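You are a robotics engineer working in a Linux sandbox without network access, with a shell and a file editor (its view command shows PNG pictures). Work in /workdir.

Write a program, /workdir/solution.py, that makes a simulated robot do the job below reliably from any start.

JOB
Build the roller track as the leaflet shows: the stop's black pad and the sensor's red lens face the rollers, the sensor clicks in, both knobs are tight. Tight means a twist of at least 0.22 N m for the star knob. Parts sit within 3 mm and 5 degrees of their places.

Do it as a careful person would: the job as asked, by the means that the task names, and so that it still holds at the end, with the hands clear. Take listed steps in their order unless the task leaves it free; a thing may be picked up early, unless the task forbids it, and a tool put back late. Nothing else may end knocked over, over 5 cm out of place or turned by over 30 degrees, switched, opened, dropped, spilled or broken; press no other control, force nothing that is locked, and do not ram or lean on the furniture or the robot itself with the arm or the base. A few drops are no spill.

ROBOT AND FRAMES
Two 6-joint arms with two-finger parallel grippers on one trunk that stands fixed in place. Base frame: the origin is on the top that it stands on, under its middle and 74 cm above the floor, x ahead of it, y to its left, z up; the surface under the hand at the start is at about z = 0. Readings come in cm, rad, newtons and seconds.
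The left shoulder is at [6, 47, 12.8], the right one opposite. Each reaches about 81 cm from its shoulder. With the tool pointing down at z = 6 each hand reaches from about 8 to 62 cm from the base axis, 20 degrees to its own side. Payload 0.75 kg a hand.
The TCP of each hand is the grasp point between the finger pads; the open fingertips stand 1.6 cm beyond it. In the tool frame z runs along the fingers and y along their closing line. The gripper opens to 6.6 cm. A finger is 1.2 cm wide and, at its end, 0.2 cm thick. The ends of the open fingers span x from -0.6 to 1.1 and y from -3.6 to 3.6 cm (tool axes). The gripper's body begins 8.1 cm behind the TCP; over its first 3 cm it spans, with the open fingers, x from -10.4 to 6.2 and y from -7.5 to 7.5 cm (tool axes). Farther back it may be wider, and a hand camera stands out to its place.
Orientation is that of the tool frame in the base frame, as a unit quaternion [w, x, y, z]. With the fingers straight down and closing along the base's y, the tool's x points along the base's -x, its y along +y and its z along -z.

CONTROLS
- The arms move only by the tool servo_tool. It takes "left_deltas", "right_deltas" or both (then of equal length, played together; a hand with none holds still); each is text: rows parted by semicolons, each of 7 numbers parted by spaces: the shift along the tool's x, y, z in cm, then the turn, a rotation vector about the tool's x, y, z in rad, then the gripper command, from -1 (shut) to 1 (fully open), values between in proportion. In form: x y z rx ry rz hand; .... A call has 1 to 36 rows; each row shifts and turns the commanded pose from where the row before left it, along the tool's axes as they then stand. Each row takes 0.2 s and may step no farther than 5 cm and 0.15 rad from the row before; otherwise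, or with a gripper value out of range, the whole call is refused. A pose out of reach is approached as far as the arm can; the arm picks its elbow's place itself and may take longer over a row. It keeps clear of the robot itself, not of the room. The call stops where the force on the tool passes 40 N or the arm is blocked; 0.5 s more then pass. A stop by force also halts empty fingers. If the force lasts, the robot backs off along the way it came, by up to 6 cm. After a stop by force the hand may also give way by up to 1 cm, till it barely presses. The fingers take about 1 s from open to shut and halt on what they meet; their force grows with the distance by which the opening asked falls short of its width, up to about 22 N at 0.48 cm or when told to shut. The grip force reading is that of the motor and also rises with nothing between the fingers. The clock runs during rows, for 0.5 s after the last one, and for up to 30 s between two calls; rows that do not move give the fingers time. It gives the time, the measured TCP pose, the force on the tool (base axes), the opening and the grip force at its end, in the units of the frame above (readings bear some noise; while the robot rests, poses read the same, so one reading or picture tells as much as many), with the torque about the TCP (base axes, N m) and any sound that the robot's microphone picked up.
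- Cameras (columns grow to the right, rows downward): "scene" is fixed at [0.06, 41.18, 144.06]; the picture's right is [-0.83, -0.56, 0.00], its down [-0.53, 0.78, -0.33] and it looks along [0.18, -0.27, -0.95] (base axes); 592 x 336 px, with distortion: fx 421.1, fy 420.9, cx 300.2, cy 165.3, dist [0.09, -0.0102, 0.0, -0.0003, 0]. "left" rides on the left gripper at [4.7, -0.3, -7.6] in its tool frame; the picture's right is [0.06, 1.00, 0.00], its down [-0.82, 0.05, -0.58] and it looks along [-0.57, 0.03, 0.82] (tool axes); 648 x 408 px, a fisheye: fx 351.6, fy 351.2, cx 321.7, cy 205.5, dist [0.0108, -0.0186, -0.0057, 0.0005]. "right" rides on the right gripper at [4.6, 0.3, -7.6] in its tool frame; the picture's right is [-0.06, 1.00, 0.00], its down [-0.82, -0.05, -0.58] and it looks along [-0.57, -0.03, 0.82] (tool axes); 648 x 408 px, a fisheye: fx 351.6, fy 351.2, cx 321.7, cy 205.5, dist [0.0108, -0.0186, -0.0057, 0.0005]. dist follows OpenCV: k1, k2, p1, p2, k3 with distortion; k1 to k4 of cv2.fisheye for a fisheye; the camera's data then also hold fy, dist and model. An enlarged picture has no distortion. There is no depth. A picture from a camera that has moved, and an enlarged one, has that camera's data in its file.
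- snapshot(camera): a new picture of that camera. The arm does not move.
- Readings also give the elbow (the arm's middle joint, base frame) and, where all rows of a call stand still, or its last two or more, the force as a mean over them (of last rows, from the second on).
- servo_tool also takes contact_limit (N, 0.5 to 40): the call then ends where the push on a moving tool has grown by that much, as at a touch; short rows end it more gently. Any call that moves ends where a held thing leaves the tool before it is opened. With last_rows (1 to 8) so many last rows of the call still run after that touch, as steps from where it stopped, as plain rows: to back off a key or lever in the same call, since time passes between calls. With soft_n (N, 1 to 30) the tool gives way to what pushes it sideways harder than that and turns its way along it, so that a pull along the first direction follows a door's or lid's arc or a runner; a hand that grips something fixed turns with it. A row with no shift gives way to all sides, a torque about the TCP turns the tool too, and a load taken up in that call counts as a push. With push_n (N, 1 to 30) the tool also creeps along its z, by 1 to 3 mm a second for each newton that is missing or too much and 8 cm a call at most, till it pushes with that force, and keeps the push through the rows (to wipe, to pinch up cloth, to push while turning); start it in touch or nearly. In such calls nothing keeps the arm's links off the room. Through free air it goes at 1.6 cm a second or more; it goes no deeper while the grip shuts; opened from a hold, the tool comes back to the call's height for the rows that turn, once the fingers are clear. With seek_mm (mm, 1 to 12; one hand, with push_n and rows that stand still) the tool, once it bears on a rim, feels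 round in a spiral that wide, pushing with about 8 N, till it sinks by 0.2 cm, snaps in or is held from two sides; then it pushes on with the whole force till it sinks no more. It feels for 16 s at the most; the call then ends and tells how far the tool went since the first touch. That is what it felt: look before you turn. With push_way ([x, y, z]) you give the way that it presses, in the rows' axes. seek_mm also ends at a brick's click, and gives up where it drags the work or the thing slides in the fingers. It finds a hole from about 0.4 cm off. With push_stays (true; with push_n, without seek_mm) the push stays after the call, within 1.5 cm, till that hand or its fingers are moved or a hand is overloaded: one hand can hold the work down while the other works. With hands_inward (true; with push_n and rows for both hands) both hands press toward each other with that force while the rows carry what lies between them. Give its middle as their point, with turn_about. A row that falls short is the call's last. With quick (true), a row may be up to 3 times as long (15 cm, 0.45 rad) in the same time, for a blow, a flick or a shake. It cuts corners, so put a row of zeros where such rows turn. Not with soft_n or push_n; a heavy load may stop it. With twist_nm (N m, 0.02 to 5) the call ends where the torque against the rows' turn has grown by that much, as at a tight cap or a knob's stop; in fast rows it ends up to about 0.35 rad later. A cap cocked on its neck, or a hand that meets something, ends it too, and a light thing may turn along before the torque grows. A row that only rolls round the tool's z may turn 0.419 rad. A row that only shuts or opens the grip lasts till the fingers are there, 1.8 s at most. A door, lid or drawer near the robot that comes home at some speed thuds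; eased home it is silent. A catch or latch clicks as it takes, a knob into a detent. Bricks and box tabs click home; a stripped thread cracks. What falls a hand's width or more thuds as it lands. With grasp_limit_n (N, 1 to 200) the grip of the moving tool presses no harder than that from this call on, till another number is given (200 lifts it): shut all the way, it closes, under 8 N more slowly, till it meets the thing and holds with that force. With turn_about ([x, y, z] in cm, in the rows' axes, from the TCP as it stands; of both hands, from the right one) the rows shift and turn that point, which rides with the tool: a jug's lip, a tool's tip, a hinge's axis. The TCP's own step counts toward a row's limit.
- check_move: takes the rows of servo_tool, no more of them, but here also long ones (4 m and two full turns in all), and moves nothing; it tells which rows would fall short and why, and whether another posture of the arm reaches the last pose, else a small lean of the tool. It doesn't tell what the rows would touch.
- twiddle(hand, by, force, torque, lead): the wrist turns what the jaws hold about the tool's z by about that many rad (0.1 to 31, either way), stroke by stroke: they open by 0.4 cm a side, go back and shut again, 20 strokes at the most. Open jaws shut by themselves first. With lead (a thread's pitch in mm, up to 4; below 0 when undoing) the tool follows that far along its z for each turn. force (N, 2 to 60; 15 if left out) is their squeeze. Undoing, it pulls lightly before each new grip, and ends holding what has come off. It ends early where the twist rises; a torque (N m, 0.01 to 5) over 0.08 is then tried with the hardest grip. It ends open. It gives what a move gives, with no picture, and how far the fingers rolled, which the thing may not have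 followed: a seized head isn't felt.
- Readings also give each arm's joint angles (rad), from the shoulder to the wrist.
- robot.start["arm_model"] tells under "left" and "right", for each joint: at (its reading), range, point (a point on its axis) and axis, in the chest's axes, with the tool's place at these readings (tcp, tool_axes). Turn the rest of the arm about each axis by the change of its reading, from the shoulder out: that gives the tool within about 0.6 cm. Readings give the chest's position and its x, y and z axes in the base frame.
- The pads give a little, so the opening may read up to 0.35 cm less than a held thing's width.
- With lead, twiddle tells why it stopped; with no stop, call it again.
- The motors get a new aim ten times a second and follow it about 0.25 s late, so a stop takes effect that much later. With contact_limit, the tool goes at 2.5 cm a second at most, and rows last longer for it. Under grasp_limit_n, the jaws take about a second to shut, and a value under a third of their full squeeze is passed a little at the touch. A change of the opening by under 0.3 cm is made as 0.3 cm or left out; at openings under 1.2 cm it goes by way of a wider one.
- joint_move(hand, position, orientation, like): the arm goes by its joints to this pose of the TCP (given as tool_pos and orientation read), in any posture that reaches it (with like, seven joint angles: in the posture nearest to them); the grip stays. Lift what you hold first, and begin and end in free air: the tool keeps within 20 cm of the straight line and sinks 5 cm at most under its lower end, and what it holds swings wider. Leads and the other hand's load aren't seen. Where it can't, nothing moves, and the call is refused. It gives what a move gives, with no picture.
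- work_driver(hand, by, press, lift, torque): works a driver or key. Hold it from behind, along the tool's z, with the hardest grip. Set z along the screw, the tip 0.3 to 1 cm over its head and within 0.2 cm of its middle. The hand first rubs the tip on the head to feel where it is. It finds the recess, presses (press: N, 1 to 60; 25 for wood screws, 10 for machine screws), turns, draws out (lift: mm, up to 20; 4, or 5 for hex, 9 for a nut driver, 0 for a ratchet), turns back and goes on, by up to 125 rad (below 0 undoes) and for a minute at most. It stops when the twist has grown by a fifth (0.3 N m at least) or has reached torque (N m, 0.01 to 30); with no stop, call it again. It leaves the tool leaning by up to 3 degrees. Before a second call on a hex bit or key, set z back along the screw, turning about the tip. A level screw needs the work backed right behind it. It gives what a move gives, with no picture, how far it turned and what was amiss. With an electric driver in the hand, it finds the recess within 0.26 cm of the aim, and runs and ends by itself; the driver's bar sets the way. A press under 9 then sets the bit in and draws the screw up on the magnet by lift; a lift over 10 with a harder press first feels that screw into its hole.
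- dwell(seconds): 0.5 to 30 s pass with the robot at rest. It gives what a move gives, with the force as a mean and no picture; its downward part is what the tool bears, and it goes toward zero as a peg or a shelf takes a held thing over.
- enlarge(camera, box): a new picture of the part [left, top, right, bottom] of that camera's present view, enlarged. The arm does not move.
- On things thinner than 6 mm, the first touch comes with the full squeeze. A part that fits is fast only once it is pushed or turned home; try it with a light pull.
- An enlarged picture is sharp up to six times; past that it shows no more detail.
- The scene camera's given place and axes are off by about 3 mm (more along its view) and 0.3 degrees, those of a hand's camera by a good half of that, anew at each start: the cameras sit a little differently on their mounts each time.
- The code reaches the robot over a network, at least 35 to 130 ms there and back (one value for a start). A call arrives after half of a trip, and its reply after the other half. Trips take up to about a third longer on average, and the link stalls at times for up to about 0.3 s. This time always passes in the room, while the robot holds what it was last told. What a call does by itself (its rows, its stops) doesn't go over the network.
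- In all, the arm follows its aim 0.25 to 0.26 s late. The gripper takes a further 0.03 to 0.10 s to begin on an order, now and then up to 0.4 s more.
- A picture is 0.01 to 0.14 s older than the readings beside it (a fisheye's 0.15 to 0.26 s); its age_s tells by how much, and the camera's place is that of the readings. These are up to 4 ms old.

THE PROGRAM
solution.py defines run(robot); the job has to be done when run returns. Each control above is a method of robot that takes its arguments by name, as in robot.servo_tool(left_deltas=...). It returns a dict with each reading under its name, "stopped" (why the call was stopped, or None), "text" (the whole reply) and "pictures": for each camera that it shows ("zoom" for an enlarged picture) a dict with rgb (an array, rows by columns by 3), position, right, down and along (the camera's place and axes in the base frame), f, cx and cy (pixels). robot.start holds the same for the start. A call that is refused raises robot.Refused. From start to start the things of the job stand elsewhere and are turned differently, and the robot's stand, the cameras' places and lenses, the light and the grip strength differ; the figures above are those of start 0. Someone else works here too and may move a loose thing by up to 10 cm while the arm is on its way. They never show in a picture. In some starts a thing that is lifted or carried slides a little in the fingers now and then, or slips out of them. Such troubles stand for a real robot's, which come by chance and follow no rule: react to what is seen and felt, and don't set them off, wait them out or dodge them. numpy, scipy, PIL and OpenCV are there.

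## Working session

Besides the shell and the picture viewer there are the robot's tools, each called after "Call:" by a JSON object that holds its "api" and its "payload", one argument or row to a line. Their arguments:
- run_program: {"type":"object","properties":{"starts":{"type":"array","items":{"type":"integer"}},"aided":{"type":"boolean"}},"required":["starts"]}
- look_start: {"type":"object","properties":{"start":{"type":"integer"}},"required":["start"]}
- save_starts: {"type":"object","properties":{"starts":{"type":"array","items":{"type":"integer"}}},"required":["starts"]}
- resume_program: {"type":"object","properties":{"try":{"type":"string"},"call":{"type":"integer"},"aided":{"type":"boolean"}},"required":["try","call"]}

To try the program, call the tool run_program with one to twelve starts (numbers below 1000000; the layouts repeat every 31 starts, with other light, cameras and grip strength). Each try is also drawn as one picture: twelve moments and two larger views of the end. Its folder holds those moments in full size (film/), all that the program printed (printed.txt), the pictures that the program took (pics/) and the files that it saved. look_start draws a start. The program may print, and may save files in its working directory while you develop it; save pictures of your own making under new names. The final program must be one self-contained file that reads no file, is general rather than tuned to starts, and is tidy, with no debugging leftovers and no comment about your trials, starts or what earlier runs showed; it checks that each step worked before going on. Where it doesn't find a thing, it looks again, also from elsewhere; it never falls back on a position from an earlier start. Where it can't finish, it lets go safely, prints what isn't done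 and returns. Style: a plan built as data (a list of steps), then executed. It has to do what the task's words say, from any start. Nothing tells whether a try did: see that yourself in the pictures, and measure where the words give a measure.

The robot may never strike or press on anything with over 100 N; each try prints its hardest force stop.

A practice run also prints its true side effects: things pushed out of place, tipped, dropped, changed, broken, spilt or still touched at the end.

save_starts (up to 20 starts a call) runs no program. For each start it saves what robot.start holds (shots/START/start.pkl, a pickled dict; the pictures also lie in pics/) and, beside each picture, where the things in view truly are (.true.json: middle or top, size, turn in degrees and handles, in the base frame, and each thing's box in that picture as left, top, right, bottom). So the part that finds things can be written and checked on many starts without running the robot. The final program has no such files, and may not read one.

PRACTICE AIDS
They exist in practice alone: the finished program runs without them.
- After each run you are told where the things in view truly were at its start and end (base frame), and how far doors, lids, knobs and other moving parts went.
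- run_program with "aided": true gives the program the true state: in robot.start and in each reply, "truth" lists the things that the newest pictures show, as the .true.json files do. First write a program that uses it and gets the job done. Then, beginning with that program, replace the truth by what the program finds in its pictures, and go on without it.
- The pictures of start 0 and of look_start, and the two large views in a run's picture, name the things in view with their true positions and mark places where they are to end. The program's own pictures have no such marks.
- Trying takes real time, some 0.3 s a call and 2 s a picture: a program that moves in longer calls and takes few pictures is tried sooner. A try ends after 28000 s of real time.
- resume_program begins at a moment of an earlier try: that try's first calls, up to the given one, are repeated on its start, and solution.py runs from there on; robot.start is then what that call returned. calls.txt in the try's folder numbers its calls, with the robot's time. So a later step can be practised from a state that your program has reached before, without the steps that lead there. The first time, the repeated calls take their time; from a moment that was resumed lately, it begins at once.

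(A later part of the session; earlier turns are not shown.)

```bash
cd /workdir; ls -la . src dev runs | head -100; wc -l src/*.py; cat src/a_geometry.py
```

```text
.:
total 36
drwxr-xr-x  8 agent agent 4096 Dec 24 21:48 .
drwxr-xr-x 22 root  root  4096 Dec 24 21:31 ..
drwxr-xr-x  4 agent agent 4096 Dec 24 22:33 dev
drwxr-xr-x  2 agent agent 4096 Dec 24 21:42 pics
drwxr-xr-x 34 agent agent 4096 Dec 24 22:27 runs
drwxr-xr-x 18 agent agent 4096 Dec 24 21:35 shots
-rw-r--r--  1 agent agent 1217 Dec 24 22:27 solution.py
drwxr-xr-x  2 agent agent 4096 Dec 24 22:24 src
drwxr-xr-x  3 agent agent 4096 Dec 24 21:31 start0

dev:
total 248
drwxr-xr-x 4 agent agent   4096 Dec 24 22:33 .
drwxr-xr-x 8 agent agent   4096 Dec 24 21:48 ..
drwxr-xr-x 2 agent agent   4096 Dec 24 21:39 __pycache__
-rw-r--r-- 1 agent agent   3169 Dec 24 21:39 base0.py
-rw-r--r-- 1 agent agent   1493 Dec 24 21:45 cam0.py
-rw-r--r-- 1 agent agent 161169 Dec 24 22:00 err.pkl
-rw-r--r-- 1 agent agent   1175 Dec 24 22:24 ld.py
-rw-r--r-- 1 agent agent   4030 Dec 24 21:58 load.py
-rw-r--r-- 1 agent agent   1193 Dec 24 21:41 mont.py
drwxr-xr-x 2 agent agent   4096 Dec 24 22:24 old
-rw-r--r-- 1 agent agent   4989 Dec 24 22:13 pmodels.py
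-rw-r--r-- 1 agent agent   1102 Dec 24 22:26 t_col.py
-rw-r--r-- 1 agent agent    766 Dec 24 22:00 t_err.py
-rw-r--r-- 1 agent agent   1712 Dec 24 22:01 t_err2.py
-rw-r--r-- 1 agent agent   1875 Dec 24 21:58 t_finger.py
-rw-r--r-- 1 agent agent   1798 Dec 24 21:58 t_frame.py
-rw-r--r-- 1 agent agent   2022 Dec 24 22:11 t_frame2.py
-rw-r--r-- 1 agent agent   1697 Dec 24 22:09 t_parts.py
-rw-r--r-- 1 agent agent    709 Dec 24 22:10 t_parts2.py
-rw-r--r-- 1 agent agent    721 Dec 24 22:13 t_reach.py
-rw-r--r-- 1 agent agent    673 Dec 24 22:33 t_steps.py
-rw-r--r-- 1 agent agent   1605 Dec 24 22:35 t_sweep.py

runs:
total 136
drwxr-xr-x 34 agent agent 4096 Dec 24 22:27 .
drwxr-xr-x  8 agent agent 4096 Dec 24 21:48 ..
drwxr-xr-x  4 agent agent 4096 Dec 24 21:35 002_start0
drwxr-xr-x  4 agent agent 4096 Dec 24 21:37 003_start0
drwxr-xr-x  4 agent agent 4096 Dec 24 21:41 004_start0
drwxr-xr-x  4 agent agent 4096 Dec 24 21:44 005_start1
drwxr-xr-x  4 agent agent 4096 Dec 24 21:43 005_start10
drwxr-xr-x  4 agent agent 4096 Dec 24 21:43 005_start11
drwxr-xr-x  4 agent agent 4096 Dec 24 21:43 005_start12
drwxr-xr-x  4 agent agent 4096 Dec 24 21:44 005_start2
drwxr-xr-x  4 agent agent 4096 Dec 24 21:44 005_start3
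drwxr-xr-x  4 agent agent 4096 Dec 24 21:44 005_start4
drwxr-xr-x  4 agent agent 4096 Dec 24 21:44 005_start5
drwxr-xr-x  4 agent agent 4096 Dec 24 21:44 005_start6
drwxr-xr-x  4 agent agent 4096 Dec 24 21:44 005_start7
drwxr-xr-x  4 agent agent 4096 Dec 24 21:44 005_start8
drwxr-xr-x  4 agent agent 4096 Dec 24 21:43 005_start9
drwxr-xr-x  4 agent agent 4096 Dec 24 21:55 006_start12
drwxr-xr-x  4 agent agent 4096 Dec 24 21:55 006_start3
drwxr-xr-x  4 agent agent 4096 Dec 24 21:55 006_start4
drwxr-xr-x  4 agent agent 4096 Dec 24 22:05 007_start0
drwxr-xr-x  4 agent agent 4096 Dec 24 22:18 008_start11
drwxr-xr-x  4 agent agent 4096 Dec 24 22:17 008_start12
drwxr-xr-x  4 agent agent 4096 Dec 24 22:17 008_start13
drwxr-xr-x  4 agent agent 4096 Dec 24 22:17 008_start15
drwxr-xr-x  4 agent agent 4096 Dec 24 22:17 008_start2
drwxr-xr-x  4 agent agent 4096 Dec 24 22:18 008_start3
drwxr-xr-x  4 agent agent 4096 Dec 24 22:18 008_start4
drwxr-xr-x  4 agent agent 4096 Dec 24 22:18 008_start5
drwxr-xr-x  4 agent agent 4096 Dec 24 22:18 008_start6
drwxr-xr-x  4 agent agent 4096 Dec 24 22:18 008_start7
drwxr-xr-x  4 agent agent 4096 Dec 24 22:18 008_start8
drwxr-xr-x  4 agent agent 4096 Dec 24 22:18 008_start9
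drwxr-xr-x  4 agent agent 4096 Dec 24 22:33 009_start3

src:
total 52
drwxr-xr-x 2 agent agent  4096 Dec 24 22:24 .
drwxr-xr-x 8 agent agent  4096 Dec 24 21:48 ..
-rw-r--r-- 1 agent agent  6891 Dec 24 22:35 a_geometry.py
-rw-r--r-- 1 agent agent  8925 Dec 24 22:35 b_parts.py
-rw-r--r-- 1 agent agent 16867 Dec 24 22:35 c_vision.py
-rw-r--r-- 1 agent agent  2346 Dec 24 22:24 d_arm.py
  196 src/a_geometry.py
  166 src/b_parts.py
  309 src/c_vision.py
   53 src/d_arm.py
  724 total
import functools
import itertools

import cv2
import numpy as np
from scipy.linalg import block_diag
from scipy.spatial import ConvexHull
from scipy.spatial.transform import Rotation

# --------------------------------------------------------------------------------------
# Poses: 4 x 4 matrices, lengths in cm, angles in rad
# --------------------------------------------------------------------------------------

DEG = np.pi / 180
UP = np.array([0.0, 0.0, 1.0])


def pose(position=(0, 0, 0), rotation=None):
    T = np.eye(4)
    T[:3, 3] = position
    if rotation is not None:
        T[:3, :3] = rotation
    return T


def turn(vector):
    return Rotation.from_rotvec(np.array(vector, float)).as_matrix()


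def turn_vector(R):
    return Rotation.from_matrix(R[:3, :3]).as_rotvec()


def rot_x(a):
    c, s = np.cos(a), np.sin(a)
    return np.array([[1, 0, 0], [0, c, -s], [0, s, c]])


def rot_y(a):
    c, s = np.cos(a), np.sin(a)
    return np.array([[c, 0, s], [0, 1, 0], [-s, 0, c]])


def rot_z(a):
    c, s = np.cos(a), np.sin(a)
    return np.array([[c, -s, 0], [s, c, 0], [0, 0, 1]])


def flat(x, y, yaw, z=0.0):
    return pose((x, y, z), rot_z(yaw))


def heading(T):
    return np.arctan2(T[1, 0], T[0, 0])


def inverse(T):
    return pose(-T[:3, :3].T @ T[:3, 3], T[:3, :3].T)


def apply(T, points):
    return np.asarray(points, float) @ T[:3, :3].T + T[:3, 3]


def nudge(six):
    return pose(six[:3], turn(six[3:]))


def difference(A, B):
    """The shift and turn, in A's axes, that lead from A to B."""
    D = inverse(A) @ B
    return np.r_[D[:3, 3], turn_vector(D)]


def shifted(T, by):
    return pose(T[:3, 3] + by, T[:3, :3])


def raised(T, by):
    return shifted(T, UP * by)


def between(A, B, share):
    return A @ nudge(difference(A, B) * share)


def unit(v):
    return v / (np.linalg.norm(v, axis=-1, keepdims=True) + 1e-12)


def wrap(angle, period=2 * np.pi):
    return (angle + period / 2) % period - period / 2


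# --------------------------------------------------------------------------------------
# Shapes: unions of convex solids, with points sampled along their edges
# --------------------------------------------------------------------------------------

def box(xs, ys, zs):
    return np.array(list(itertools.product(xs, ys, zs)), float)


def prism(profile, ys):
    """An x-z profile drawn out along y."""
    return np.array([(x, y, z) for x, z in profile for y in ys], float)


def lathe(profile, axis=2, at=(0, 0, 0), sides=24):
    """A profile of (place on the axis, radius) turned about a coordinate axis."""
    a = (np.arange(sides) + 0.5) * 2 * np.pi / sides
    rings = [np.c_[r * np.cos(a), r * np.sin(a), np.full(sides, h)] for h, r in profile]
    return np.roll(np.vstack(rings), axis - 2, axis=1) + at


class Solid:
    """A convex solid. Its looks name the colour feature in which it stands out."""

    def __init__(self, points, looks=None, hole=False):
        self.points, self.looks, self.hole = points, looks, hole
        self.hull = ConvexHull(points)
        self.planes = np.unique(self.hull.equations.round(6), axis=0)
        self.centre = (points.max(0) + points.min(0)) / 2
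        self.radius = np.linalg.norm(points - self.centre, axis=1).max()

    def depth(self, points):
        """How far the points lie inside; below zero outside."""
        return -(points @ self.planes[:, :3].T + self.planes[:, 3]).max(axis=1)

    def edges(self):
        hull = self.hull
        for i, (corners, others) in enumerate(zip(hull.simplices, hull.neighbors)):
            for k, j in enumerate(others):
                a, b = hull.equations[i, :3], hull.equations[j, :3]
                if j > i and a @ b < 0.9999:
                    yield self.points[np.delete(corners, k)], a, b

    def blocks(self, points, eye):
        """Which lines of sight from the points to the eye pass through the solid."""
        start = points @ self.planes[:, :3].T + self.planes[:, 3] + 0.015
        slope = (self.planes[:, :3] @ eye + self.planes[:, 3] + 0.015) - start
        cut = -start / np.where(np.abs(slope) < 1e-9, 1e-9, slope)
        enter = np.where(slope < -1e-9, cut, 0).max(axis=1)
        leave = np.where(slope < -1e-9, 1, cut).min(axis=1)
        return np.maximum(enter, 0) < np.minimum(leave, 1)


class Shape:
    def __init__(self, solids, spacing=0.3):
        self.solids = [s for s in solids if not s.hole]
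        self.corners = np.vstack([s.points for s in self.solids])
        self.centre = (self.corners.max(0) + self.corners.min(0)) / 2
        self.radius = np.linalg.norm(self.corners - self.centre, axis=1).max()
        self.centres, self.radii = np.array([s.centre for s in self.solids]), np.array([s.radius for s in self.solids])
        rows, looks = [], []
        for solid in solids:
            for (p, q), a, b in solid.edges() if solid.looks else ():
                length = np.linalg.norm(q - p)
                if solid.hole and max(a[2], b[2]) < 0.99:
                    continue
                count = max(1, int(length / spacing + 0.37))
                for share in (np.arange(count) + 0.5) / count:
                    rows.append(np.r_[p + share * (q - p), (q - p) / length, a, b,
                                      length / count, solid.hole])
                    looks.append(solid.looks)
        rows, looks = np.array(rows).reshape(-1, 14), np.array(looks)
        keep = np.ones(len(rows), bool)
        P, A, B, hole = rows[:, :3], rows[:, 6:9], rows[:, 9:12], rows[:, 13] > 0
        sharp = (A * B).sum(1) < 0.9
        for solid in self.solids:
            for out, inside in ((A, B), (B, A)):
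                keep &= hole | ~sharp | (solid.depth(P + 0.02 * (out - inside)) < 0)
            keep &= hole | (solid.depth(P + 0.02 * (A + B)) < 0)
        self.at, self.along, self.a, self.b = P[keep], rows[keep, 3:6], A[keep], B[keep]
        self.length, self.hole, self.sharp, self.looks = rows[keep, 12], hole[keep], sharp[keep], looks[keep]

    def blocks(self, points, eye):
        covered = np.zeros(len(points), bool)
        offsets = self.centres - eye
        along = offsets @ unit(points - eye).T
        near = (offsets ** 2).sum(1)[:, None] - along ** 2 < self.radii[:, None] ** 2
        near &= along - self.radii[:, None] < np.linalg.norm(points - eye, axis=1)
        for k in np.flatnonzero(near.any(axis=1)):
            index = np.flatnonzero(near[k] & ~covered)
            covered[index] = self.solids[k].blocks(points[index], eye)
        return covered


def hidden(points, eye, bodies):
    """Which points are hidden from the eye by the bodies: shapes with their poses."""
    covered = np.zeros(len(points), bool)
    for shape, place in bodies:
        back, index = inverse(place), np.flatnonzero(~covered)
        covered[index] = shape.blocks(apply(back, points[index]), apply(back, eye))
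    return covered
```

```bash
cd /workdir; cat src/b_parts.py
```

```text
# --------------------------------------------------------------------------------------
# The parts of the kit, the bench and the gripper
# --------------------------------------------------------------------------------------

HALF_TURN = flat(0, 0, np.pi)
TIP = 1.58          # from the TCP to the fingertips
PAD_X = 0.3         # the middle of the pads, along the tool's x
WIDE = 6.6          # the opening of the open gripper
SIDE_Y, SIDE_TOP = 11.39, 4.1
SLOTS = 4.6 * (np.arange(6) - 2.5)
CRADLE_BEDS = [pose((x, 0, 2.2)) for x in (-5.6, 0, 5.6)]


class Kind:
    """What is known of a sort of thing.

    `tint` is its first solid's colour against the bench's, as logarithms: red over green, blue
    over green, and green. `rests` are the ways it can lie on the bench. `twins` are turns that
    leave it the same, `mix_ups` turns after which it only looks much the same.
    """

    def __init__(self, name, solids, tint=None, rests=(pose(),), twins=(pose(),), mix_ups=(), grasps=(), spacing=0.3):
        self.name, self.shape, self.tint = name, Shape(solids, spacing), tint
        self.rests, self.twins, self.mix_ups, self.grasps = rests, twins, mix_ups, list(grasps)
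        half = np.ptp(solids[0].points, axis=0) / 2
        half *= np.where(half > 0.7 * half.max(), 0.7, 0.4)
        self.core = solids[0].centre + np.vstack([box(*[(-h, h) for h in half * share]) for share in (0.2, 0.6, 1)])


class Grasp:
    """A pose of the tool in a thing's axes, with the width between the fingers."""

    def __init__(self, place, width, cost):
        self.pose, self.width, self.cost = place, width, cost


def grasps(point, closing, approach, pitches, width, beyond, cost=0.0, pad=PAD_X):
    """Grasps over a point, both ways round, with the fingertips `beyond` it."""
    for pitch, sign in itertools.product(pitches, (1, -1)):
        y, z = sign * np.array(closing, float), turn(np.multiply(closing, pitch * DEG)) @ approach
        R = np.c_[np.cross(y, z), y, z]
        yield Grasp(pose(point - R @ (pad, 0, TIP - beyond), R), width, cost)


def comb(ends, ys, foot, top, slots, looks):
    """A wall with chamfered slots, each given by its middle, half width and floor."""
    solids, start, lead = [], ends[0], 0
    for middle, half, floor in slots + [(ends[1], 0, None)]:
        end, trail = middle - half, 0.17 if floor else 0
        solids.append(Solid(prism([(start, foot), (end, foot), (end, top - trail), (end - trail, top),
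                                   (start + lead, top), (start, top - lead)], ys), looks))
        if floor:
            solids.append(Solid(box((end, middle + half), ys, (foot, floor)), looks))
        start, lead = middle + half, trail
    return solids


def frame_kind():
    """Its origin lies between the studs; x runs to the stop's slot, y to the socket's side."""
    solids = [Solid(box((s * 9.55, s * 13.46), (-10.39, 10.39), (0.3, 1.24)), "top") for s in (1, -1)]
    solids.append(Solid(box((12.16, 15.24), (12.95, 15.24), (0.12, 3.38)), "dark"))
    slots = [(x, 0.46, 3.0) for x in SLOTS] + [(16.3, 0.77, 2.6)]
    for y in (SIDE_Y, -SIDE_Y):
        solids += comb((-13.98, 18.48), (y - 1, y + 1), 0.1, SIDE_TOP, slots, "top")
        solids.append(Solid(lathe([(SIDE_TOP, 0.39), (6.12, 0.39), (6.42, 0.31)], 2, (0, y, 0), 16), "any"))
        for x in (-9.2, 9.2):
            solids.append(Solid(lathe([(SIDE_TOP, 0.3), (5.03, 0.3), (5.31, 0.18)], 2, (x, y, 0), 16), "any"))
    return Kind("frame", solids, (0.25, 0, 0.5), mix_ups=[HALF_TURN])


def cradle_kind():
    solids = [Solid(box((-8.2, 8.2), (-12.2, 12.2), (0, 0.5)), "wood")]
    for y in (11.4, -11.4):
        solids += comb((-8.2, 8.2), (y - 0.8, y + 0.8), 0.5, 2.6, [(x, 0.55, 1.8) for x in (-5.6, 0, 5.6)], "wood")
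    return Kind("cradle", solids, (0.44, -0.29, -0.2), twins=[pose(), HALF_TURN])


def roller_kind(name, tint):
    solids = [Solid(lathe([(-10.32, 0.95), (-10.05, 1.15), (10.05, 1.15), (10.32, 0.95)], 1, sides=32), "any"),
              Solid(lathe([(-11.8, 0.4), (11.8, 0.4)], 1, sides=16), "any")]
    spins = np.arange(-60, 61, 10) * DEG
    holds = [g for a in spins[3:-3] for g in grasps((0, 0, 0), rot_y(a)[:, 0], -rot_y(a)[:, 2], range(-30, 31, 10), 2.3, 0.8)]
    twins = [T @ pose(rotation=rot_y(a)) for T in (pose(), HALF_TURN) for a in spins]
    return Kind(name, solids, tint, [pose((0, 0, 1.15))], twins, grasps=holds)


def stop_kind():
    """Its pad is on the side of -x."""
    solids = [Solid(box((-0.69, 0.69), (-12.4, 12.4), (1.15, 5)), "red"),
              Solid(box((-0.69, 0.69), (-10.32, 10.32), (0, 1.15)), "red"),
              Solid(box((-1, -0.69), (-9, 9), (3.2, 4.7)), "dark")]
    holds = grasps((-0.15, 0, 4.0), (1, 0, 0), -UP, range(-40, 41, 10), 1.7, 0.7)
    return Kind("end stop", solids, (1.05, -0.06, -0.6), mix_ups=[HALF_TURN], grasps=holds)


def sensor_kind():
    """Its lens looks along -y, its cable stub along +y."""
    solids = [Solid(box((-1.09, 1.09), (-0.68, 0.68), (0, 4.2)), "blue"),
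              Solid(lathe([(0.68, 0.4), (1.32, 0.4)], 1, (0, 0, 3.27), 16), "any")]
    lying = pose((0, 2.1, 0.68), rot_x(np.pi / 2))
    holds = list(grasps((0, 0, 3.3), (1, 0, 0), -UP, (-20, -10, 0, 10, 20), 2.2, 0.5))
    holds += grasps((0, 0.15, 3.0), (1, 0, 0), -UP, (-42, -48), 2.2, 0.3)
    holds += grasps((0, 0.1, 2.2), (1, 0, 0), -UP, (-70, -90, -110), 2.2, 0.45)
    return Kind("sensor", solids, (-0.22, 0.52, -0.25), [lying, pose()], mix_ups=[pose((0, 0, 4.2), rot_y(np.pi))],
                grasps=holds, spacing=0.12)


def guide_kind():
    solids = [Solid(box((-12.8, 12.8), (-1, 1), (0, 1.57)), "yellow")]
    for x, r in ((-9.2, 0.365), (0, 0.465), (9.2, 0.365)):
        solids.append(Solid(lathe([(0, r), (1.57, r)], 2, (x, 0, 0), 16), "yellow", hole=True))
    holds = [g for x in (0, -4.6, 4.6) for g in grasps((x, 0, 0.9), (0, 1, 0), -UP, range(-40, 41, 10), 2.0, 0.55, abs(x) / 2)]
    return Kind("guide rail", solids, (0.36, -0.95, 0.4), twins=[pose(), HALF_TURN], grasps=holds)


def knob_kind():
    solids = [Solid(lathe([(1.1, 1.47), (2.5, 1.47)]), "dark"), Solid(lathe([(0, 1.0), (1.1, 1.0)]), "dark")]
    sixths = [rot_z(k * np.pi / 3) for k in range(6)]
    solids += [Solid(lathe([(1.1, 0.58), (2.5, 0.58)], 2, 1.14 * R[:, 0], 16), "dark") for R in sixths]
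    holds = [g for R in sixths[:3] for g in grasps((0, 0, 1.8), R[:, 1], -UP, (0,), 3.0, 0.7, pad=0)]
    holds += [g for R in sixths[:3] for g in grasps((0, 0, 1.8), R[:, 1], -UP, (-45, -30, -15, 15, 30, 45), 3.0, 0.6)]
    twins = [flat(0, 0, k * np.pi / 6) for k in range(12)]
    return Kind("star knob", solids, (0.25, 0, -0.65), twins=twins, grasps=holds, spacing=0.15)


def leaflet_kind():
    """The sheet on its stand, which leans back along +x."""
    solids = [Solid(prism([(-9.6, 0.1), (-9.4, 0), (4.1, 26.4), (3.9, 26.5)], (-21, 21)), "paper")]
    for k in range(1, 9):
        solids.append(Solid(prism([(-9.3 + 1.5 * k, 0), (-9.3 + 1.5 * k, 2.9 * k), (9.6, 0)], (-19, 19))))
    return Kind("leaflet", solids, spacing=1.0)


def bench_kind():
    """The corner between the pegboard ahead and the wall on the right."""
    return Kind("bench", [Solid(box((-65, 0), (0, 125), (-0.01, 0)), "bench"),
                          Solid(box((0.4, 3), (0, 140), (0, 60))), Solid(box((-130, 3), (-7, -4), (0, 100)))], spacing=1.5)


FRAME, CRADLE, LEAFLET, BENCH = frame_kind(), cradle_kind(), leaflet_kind(), bench_kind()
STEEL, BRAKE = roller_kind("steel roller", (0.25, 0, 0.3)), roller_kind("brake roller", (0.26, 0, -0.75))
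STOP, SENSOR, GUIDE, KNOB = stop_kind(), sensor_kind(), guide_kind(), knob_kind()


def finger_shape(sign):
    """A finger, its pad in the plane y = 0, on the side of y that `sign` gives."""
    blade = [(0.91, 0, TIP), (0.91, 0.17, TIP), (-0.07, 0, 1.54), (-0.07, 0.16, 1.54),
             (-3.2, 0.86, -7), (2.59, 3.94, -7), (2.59, 0.96, -7), (-3.2, 2.5, -7)]
    root = np.vstack([lathe([(0.35, 1.15), (5.5, 1.15)], 1, (1.6, 0, -5.1), 12), box((-2.5, 2.5), (0.55, 5.5), (-6, -8))])
    return Shape([Solid(np.multiply(blade, (1, sign, 1)), "dark"), Solid(root * (1, sign, 1))])


FINGERS = {sign: finger_shape(sign) for sign in (-1, 1)}
HAND = Shape([Solid(box((-4, 6.2), (-7.5, 7.5), (-13, -8.1))), Solid(box((-10.4, -4), (-3.2, 3.2), (-14, -8.1))),
              Solid(box((-5, 5), (-4.5, 4.5), (-24, -13)))])
LINK = Shape([Solid(box((-4.5, 4.5), (-4.5, 4.5), (-3, 35)))])
TRUNK = Shape([Solid(lathe([(0, 5.5), (4, 5.5)], sides=8)), Solid(lathe([(0, 3), (72, 3)], sides=8))]
              + [Solid(lathe([(0, r), (h, r)], 2, (6, y, 0), 12)) for y in (47, -47) for r, h in ((11, 3), (7.5, 18))])
MOUNTS = {"left": pose((4.69, -0.29, -7.69), turn(np.array([-28.06, -26.41, 83.63]) * DEG)),
          "right": pose((4.61, 0.29, -7.54), turn(np.array([-26.88, -28.48, 90.22]) * DEG))}


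def fingers(gap):
    return [(shape, pose((0, sign * gap / 2, 0))) for sign, shape in FINGERS.items()]
```

```bash
cd /workdir; cat src/c_vision.py
```

```text
# --------------------------------------------------------------------------------------
# Pictures, and fitting shapes to the edges in them
# --------------------------------------------------------------------------------------

# The mix of red, green and blue in which a surface is brighter than what is around it.
FEATURES = {"top": (1.0, 0, 0), "wood": (1.0, 0, -0.7), "yellow": (0.5, 0.5, -1.0),
            "red": (1.0, -1.0, 0), "blue": (-0.5, -1.0, 1.5), "dark": (-0.3, -0.7, 0),
            "paper": (0.5, 0.3, 0.2), "bench": (-1.5, 1.5, 0), "any": (0, 0, 0)}


class View:
    """A picture; `mount` is the camera's pose on its carrier (a hand, or the room)."""

    def __init__(self, picture, mount=None):
        self.rgb = np.asarray(picture["rgb"])[..., :3]
        self.focus = np.array([picture["f"], picture.get("fy", picture["f"])])
        self.centre = np.array([picture["cx"], picture["cy"]], float)
        self.fisheye = picture.get("model") == "fisheye"
        self.dist = list(picture.get("dist", np.zeros(5)))
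        axes = np.array([picture["right"], picture["down"], picture["along"]]).T
        self.given = pose(picture["position"], Rotation.from_matrix(axes).as_matrix())
        self.mount = self.given if mount is None else mount
        self.size = np.array(self.rgb.shape[1::-1])
        self.image = cv2.GaussianBlur(self.rgb.astype(np.float32), (0, 0), 0.7)

    def pixels(self, X):
        """Where points given in the camera's axes show in the picture."""
        k = self.dist
        if self.fisheye:
            r = np.hypot(X[..., 0], X[..., 1]) + 1e-9
            t = np.minimum(np.arctan2(r, X[..., 2]), 1.2)
            t2 = t * t
            u = X[..., :2] * (t * (1 + t2 * (k[0] + t2 * (k[1] + t2 * (k[2] + t2 * k[3])))) / r)[..., None]
        else:
            u = X[..., :2] / np.maximum(X[..., 2:], 1e-3)
            r2 = np.minimum((u * u).sum(-1, keepdims=True), 3.0)
            u = u * (1 + r2 * (k[0] + r2 * k[1]))
        return u * self.focus + self.centre

    def rays(self, pixels):
        """Directions, in the camera's axes, of the lines of sight through the pixels."""
        goal = (np.asarray(pixels, float) - self.centre) / self.focus
        u = goal.copy()
        for _ in range(15):
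            r = np.linalg.norm(u, axis=-1, keepdims=True) + 1e-9
            X = np.concatenate([u * np.sin(r) / r, np.cos(r)] if self.fisheye else [u, np.ones_like(r)], -1)
            u = u + goal - (self.pixels(X) - self.centre) / self.focus
        return unit(X)

    def inside(self, pixels, margin=3):
        return ((pixels > margin) & (pixels < self.size - 1 - margin)).all(axis=-1)

    def slopes(self, blur):
        """How the colours change along the columns and the rows, per width of the blur."""
        soft = cv2.GaussianBlur(self.image, (0, 0), 0.55 * blur)
        return [cv2.Sobel(soft, cv2.CV_32F, *d, borderType=cv2.BORDER_REPLICATE) * (blur / 8) for d in ((1, 0), (0, 1))]

    def colours(self, pixels):
        shape = pixels.shape[:-1]
        grid = pixels.astype(np.float32).reshape(shape[0], -1, 2)
        found = cv2.remap(self.image, grid[..., 0], grid[..., 1], cv2.INTER_LINEAR, borderMode=cv2.BORDER_REPLICATE)
        return found.reshape(shape + (3,))


class Edges:
    """The edge points of a shape that show in a view, and the way across each of them."""

    def __init__(self, view, shape, in_camera, blockers, up, cropped=True):
        eye = inverse(in_camera)[:3, 3]
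        sight = unit(eye - shape.at)
        see_a, see_b = (shape.a * sight).sum(1), (shape.b * sight).sum(1)
        rank_a = np.where(see_a > 0.08, shape.a @ up, -9)
        rank_b = np.where(see_b > 0.08, shape.b @ up, -9)
        outline = (see_a > 0) != (see_b > 0)
        first = np.where(outline, see_a > 0, rank_a > rank_b)[:, None]
        face, other = np.where(first, shape.a, shape.b), np.where(first, shape.b, shape.a)
        level = face @ up > 0.9
        keep = outline | (shape.sharp & level & (np.minimum(see_a, see_b) > 0))
        keep &= (shape.looks != "top") | level
        keep &= (shape.looks != "dark") | outline
        X = apply(in_camera, shape.at)
        keep &= (X[:, 2] > 0.3 * np.linalg.norm(X, axis=1)) & (view.inside(view.pixels(X)) | (not cropped))
        index = np.flatnonzero(keep)
        index = index[~shape.blocks(shape.at[index], eye)]
        index = index[~hidden(X[index], np.zeros(3), blockers)]
        self.view, self.at, self.looks = view, shape.at[index], shape.looks[index]
        X, R = X[index], in_camera[:3, :3]
        self.pixels = view.pixels(X)
        step = view.pixels(X + 0.01 * shape.along[index] @ R.T) - self.pixels
        self.across = unit(step[:, ::-1] * [1, -1])
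        inward = np.where(shape.sharp[index, None], np.cross(face[index], shape.along[index]), -face[index])
        inward *= np.where(shape.sharp[index], -np.sign((inward * other[index]).sum(1)), 1)[:, None]
        side = ((view.pixels(X + 0.01 * inward @ R.T) - self.pixels) * self.across).sum(1)
        self.across *= (np.sign(side) * np.where(shape.hole[index], -1, 1))[:, None]
        self.share = np.minimum(np.linalg.norm(step, axis=1) * 100 * shape.length[index] / 5, 1.5)
        self.mix = np.array([FEATURES[name] for name in self.looks]).reshape(-1, 3)

    def __len__(self):
        return len(self.at)

    def contrast(self, change):
        """How well changes of colour across the edges suit their looks."""
        signed = (change * self.mix[:, None]).sum(-1)
        return np.where((self.looks == "any")[:, None], np.linalg.norm(change, axis=-1) * 0.6, signed)

    def search(self, reach):
        """For each point the nearest clear edge: how far across it lies, and its strength."""
        steps = np.arange(-reach - 2, reach + 2.1, 0.5)
        line = self.view.colours(self.pixels[:, None] + steps[:, None] * self.across[:, None])
        strength = self.contrast((line[:, 4:] - line[:, :-4]) / 2)
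        middle, places = strength[:, 1:-1], steps[3:-3]
        peak = (middle >= strength[:, :-2]) & (middle > strength[:, 2:]) & (middle > 2.5)
        merit = np.where(peak, np.sqrt(np.abs(middle)) * np.exp(-0.5 * (places / reach) ** 2), 0)
        best, each = merit.argmax(1), np.arange(len(self))
        a, b, c = (strength[each, best + k] for k in range(3))
        offset = places[best] + 0.25 * (a - c) / np.minimum(a - 2 * b + c, -1e-6)
        found = merit[each, best] > 0
        return np.where(found, offset, 0), np.where(found, b, 0)


class Fit:
    """Brings the bodies' edges onto those in the views, by moving the bodies and the carrier.

    A body is a shape with its pose in the room. The covariance is that of the carrier's pose
    and of each body's, all in their own axes. `others` stand still and `riders` move with the
    carrier; both only hide what lies behind them.
    """

    def __init__(self, views, carrier, bodies, covariance, others=(), riders=()):
        self.views, self.others, self.riders = views, list(others), list(riders)
        self.shapes = [shape for shape, _ in bodies]
        self.start = [carrier] + [place for _, place in bodies]
        sizes, ways = np.linalg.eigh(covariance)
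        self.root = (ways * np.sqrt(np.abs(sizes)))[:, sizes > 1e-10]
        self.x = np.zeros(self.root.shape[1])
        self.information = np.eye(len(self.x))

    @property
    def poses(self):
        """The carrier's pose, then the bodies'."""
        steps = (self.root @ self.x).reshape(-1, 6)
        return [T @ nudge(step) for T, step in zip(self.start, steps)]

    def edges(self):
        """Yields each body's edges in each view, and how their pixels move with the unknowns."""
        carrier, *places = self.poses
        for view in self.views:
            in_room = inverse(carrier @ view.mount)
            seen = [(shape, in_room @ T) for shape, T in list(zip(self.shapes, places)) + self.others]
            seen += [(shape, inverse(view.mount) @ T) for shape, T in self.riders]
            for k, (shape, T) in enumerate(seen[:len(places)]):
                edges = Edges(view, shape, T, seen[:k] + seen[k + 1:], places[k][2, :3])
                if not len(edges):
                    continue
                X = apply(T, edges.at)
                slope = np.stack([(view.pixels(X + d) - edges.pixels) * 1e3 for d in np.eye(3) * 1e-3], -1)
                own, eye = slope @ T[:3, :3], slope @ view.mount[:3, :3].T
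                J = np.dstack([own, np.cross(edges.at[:, None], own)]) @ self.root[6 * k + 6:6 * k + 12]
                J -= np.dstack([eye, np.cross(apply(view.mount, X)[:, None], eye)]) @ self.root[:6]
                yield k, edges, J

    def refine(self, reaches):
        for reach in reaches:
            rows = [(np.einsum("ni,nij->nj", e.across, J), *e.search(reach), e.share) for _, e, J in self.edges()]
            if not rows:
                break
            J, offset, strength, share = map(np.concatenate, zip(*rows))
            base = 0.5 * share * np.minimum(strength / 10, 1)
            step = np.zeros(len(self.x))
            for width in np.geomspace(reach, max(0.8, reach / 5), 5):
                weight = base / (1 + ((offset - J @ step) / width) ** 2) ** 2
                self.information = (J.T * weight) @ J + np.eye(len(step))
                step = np.linalg.solve(self.information, J.T @ (weight * offset) - self.x)
            self.x = self.x + step
        return self.rate()

    def rate(self):
        """Notes for each body how much edge should show, and what share of it does."""
        self.shown, met = np.full(len(self.shapes), 1e-6), np.zeros(len(self.shapes))
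        for k, edges, _ in self.edges():
            offset, strength = edges.search(2.5)
            self.shown[k] += edges.share.sum()
            met[k] += edges.share @ (np.minimum(strength / 6, 1) * np.exp(-0.5 * (offset / 1.3) ** 2))
        self.match = met / self.shown
        self.score = met.sum() - 0.4 * self.shown.sum() - 0.5 * self.x @ self.x
        return self

    def guesses(self, count):
        """The most promising values of the unknowns, from a grid over their main effects."""
        view = self.views[0]
        parts = [(e, J) for _, e, J in self.edges() if e.view is view]
        if not parts:
            return []
        pixels, across, mix, share = (np.concatenate([getattr(e, n) for e, _ in parts])
                                      for n in ("pixels", "across", "mix", "share"))
        J = np.concatenate([J for _, J in parts])
        pick = np.searchsorted(np.cumsum(share), (np.arange(160) + 0.5) / 160 * share.sum())
        pixels, across, mix, J = pixels[pick], across[pick], mix[pick], J[pick]
        _, sizes, ways = np.linalg.svd(J.reshape(-1, J.shape[2]) / np.sqrt(len(J)), full_matrices=False)
        sizes, ways, pitch = sizes[:4], ways[:4], 2.5
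        while np.prod(2 * (3 * sizes // pitch) + 1) > 30000:
            pitch *= 1.1
        axes = [np.arange(-n, n + 1) * pitch / (s + 1e-9) for s in sizes for n in [3 * s // pitch]]
        grid = np.stack(np.meshgrid(*axes), -1).reshape(-1, len(sizes))
        grid = grid[(grid ** 2).sum(1) < 13] @ ways
        slopes = view.slopes(pitch)
        merit = -0.5 * (grid ** 2).sum(1)
        for p, n, m, j in zip(pixels, across, mix, J):
            at = p + grid @ j.T
            col, row = np.clip(at + 0.5, 0, view.size - 1).astype(int).T
            value = edge_strength([s[row, col] for s in slopes], n, m)
            merit += np.where(view.inside(at), np.clip(value / 25, -0.3, 1), 0.15)
        best = []
        while len(best) < count and merit.max() > -np.inf:
            best.append(grid[merit.argmax()])
            merit[np.linalg.norm((grid - best[-1]) @ ways.T * sizes, axis=1) < 2.2 * pitch] = -np.inf
        return [self.x + step for step in best if np.linalg.norm(step @ ways.T * sizes) > 2]

    def solve(self, count=3):
        tries = []
        for x in [self.x] + self.guesses(count):
            self.x = x
            tries.append((self.refine((7, 5, 3)).score, self.x))
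        self.x = max(tries, key=lambda t: t[0])[1]
        return self.refine((4, 2.5, 2.5))


def edge_strength(slopes, across, mix):
    """How clearly the slopes of colour show an edge with that way across it and that mix."""
    change, aside = (slopes[0] * a + slopes[1] * b for a, b in (across, (across[1], -across[0])))
    if np.any(mix):
        return change @ mix - 0.7 * np.abs(aside @ mix)
    return 0.4 * (np.linalg.norm(change, axis=-1) - np.linalg.norm(aside, axis=-1))


def likeness(colours, bench, tint):
    """How well colours suit a tint, from 0 to 1."""
    ratio = np.log((colours + 10) / (bench + 10))
    hue = np.hypot(ratio[..., 0] - ratio[..., 1] - tint[0], ratio[..., 2] - ratio[..., 1] - tint[1])
    return np.exp(-0.5 * (hue / (0.05 + 0.35 * np.hypot(*tint[:2]))) ** 2 - 0.5 * ((ratio[..., 1] - tint[2]) / 0.45) ** 2)


class Sweep:
    """Searches a stretch of the bench, in one view, for the edges and the colour of a kind."""

    def __init__(self, view, camera, low, high, blockers):
        self.view, self.in_room, self.eye, self.blockers = view, inverse(camera), camera[:3, 3], blockers
        self.low, self.high = np.array(low, float), np.array(high, float)
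        self.middle = np.r_[(self.low + self.high) / 2, 0]

    def layer(self, height, pitch, pad):
        """The pixels of a level grid, and which of them are in view."""
        xs, ys = (np.arange(a - pad * pitch, b + (pad + 0.5) * pitch, pitch) for a, b in zip(self.low, self.high))
        points = np.stack(np.meshgrid(xs, ys, [height], indexing="ij"), -1)[:, :, 0]
        X = apply(self.in_room, points)
        pixels, coarse = self.view.pixels(X).astype(np.float32), points[1::3, 1::3]
        covered = hidden(coarse.reshape(-1, 3), self.eye, self.blockers).reshape(coarse.shape[:2])
        covered = cv2.resize(covered.astype(np.uint8), (len(ys), len(xs)), interpolation=cv2.INTER_NEAREST)
        return pixels, self.view.inside(pixels) & (X[..., 2] > 1) & (covered == 0)

    def samples(self, kind, placing):
        """The points by which a placing is rated, with what is looked for there and its weight."""
        edges = Edges(self.view, kind.shape, self.in_room @ shifted(placing, self.middle), [], placing[2, :3], cropped=False)
        pick = np.searchsorted(np.cumsum(edges.share), (np.arange(80) + 0.5) / 80 * edges.share.sum()) if len(edges) else []
        for k in pick:
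            way = round(np.arctan2(*edges.across[k, ::-1]) * 8 / np.pi) % 16 * np.pi / 8
            yield apply(placing, edges.at[k]), (edges.looks[k], way), 0.65 / 80
        for point in apply(placing, kind.core) if kind.tint else ():
            yield point, None, 0.35 / len(kind.core)

    def best(self, kind, placings, count):
        """The best poses, each with its merit, from shifting the placings over the stretch."""
        pitch = 0.3 if kind.shape.radius < 5 else 0.5
        pad = int((np.linalg.norm(kind.shape.at, axis=1).max() + 3) / pitch)
        slopes = self.view.slopes(max(1.0, pitch * self.view.focus[0] / np.linalg.norm(self.middle - self.eye)))
        layer = functools.cache(lambda height: self.layer(height, pitch, pad))
        pixels, shown = layer(0)
        if shown.sum() < 100:
            return []
        bench = np.median(self.view.colours(pixels)[shown], axis=0)

        @functools.cache
        def rating(height, sought):
            pixels, shown = layer(height)
            if sought is None:
                value = likeness(self.view.colours(pixels), bench, kind.tint)
            else:
                looks, way = sought
                value = edge_strength([cv2.remap(s, pixels, None, cv2.INTER_LINEAR) for s in slopes],
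                                      (np.cos(way), np.sin(way)), np.float32(FEATURES[looks]))
                value = np.maximum(value / (np.abs(value) + 4), -0.2)
            return (100 * np.where(shown, value, 0.15)).astype(np.int8)

        rows, cols = np.subtract(shown.shape, 2 * pad)
        top, choice = np.full((rows, cols), -1, np.float32), np.zeros((rows, cols), int)
        for k, placing in enumerate(placings):
            total = np.zeros_like(top)
            for (x, y, z), sought, weight in self.samples(kind, placing):
                i, j = pad + round(x / pitch), pad + round(y / pitch)
                total += rating(round(z / 0.6) * 0.6, sought)[i:i + rows, j:j + cols] * np.float32(weight / 100)
            choice[total > top], top = k, np.maximum(top, total)
        found = []
        for _ in range(count):
            i, j = np.unravel_index(top.argmax(), top.shape)
            found.append((top[i, j], shifted(placings[choice[i, j]], np.r_[self.low + pitch * np.array([i, j]), 0])))
            cv2.circle(top, (int(j), int(i)), int((2 + kind.shape.radius / 4) / pitch), -1.0, -1)
        return found
```

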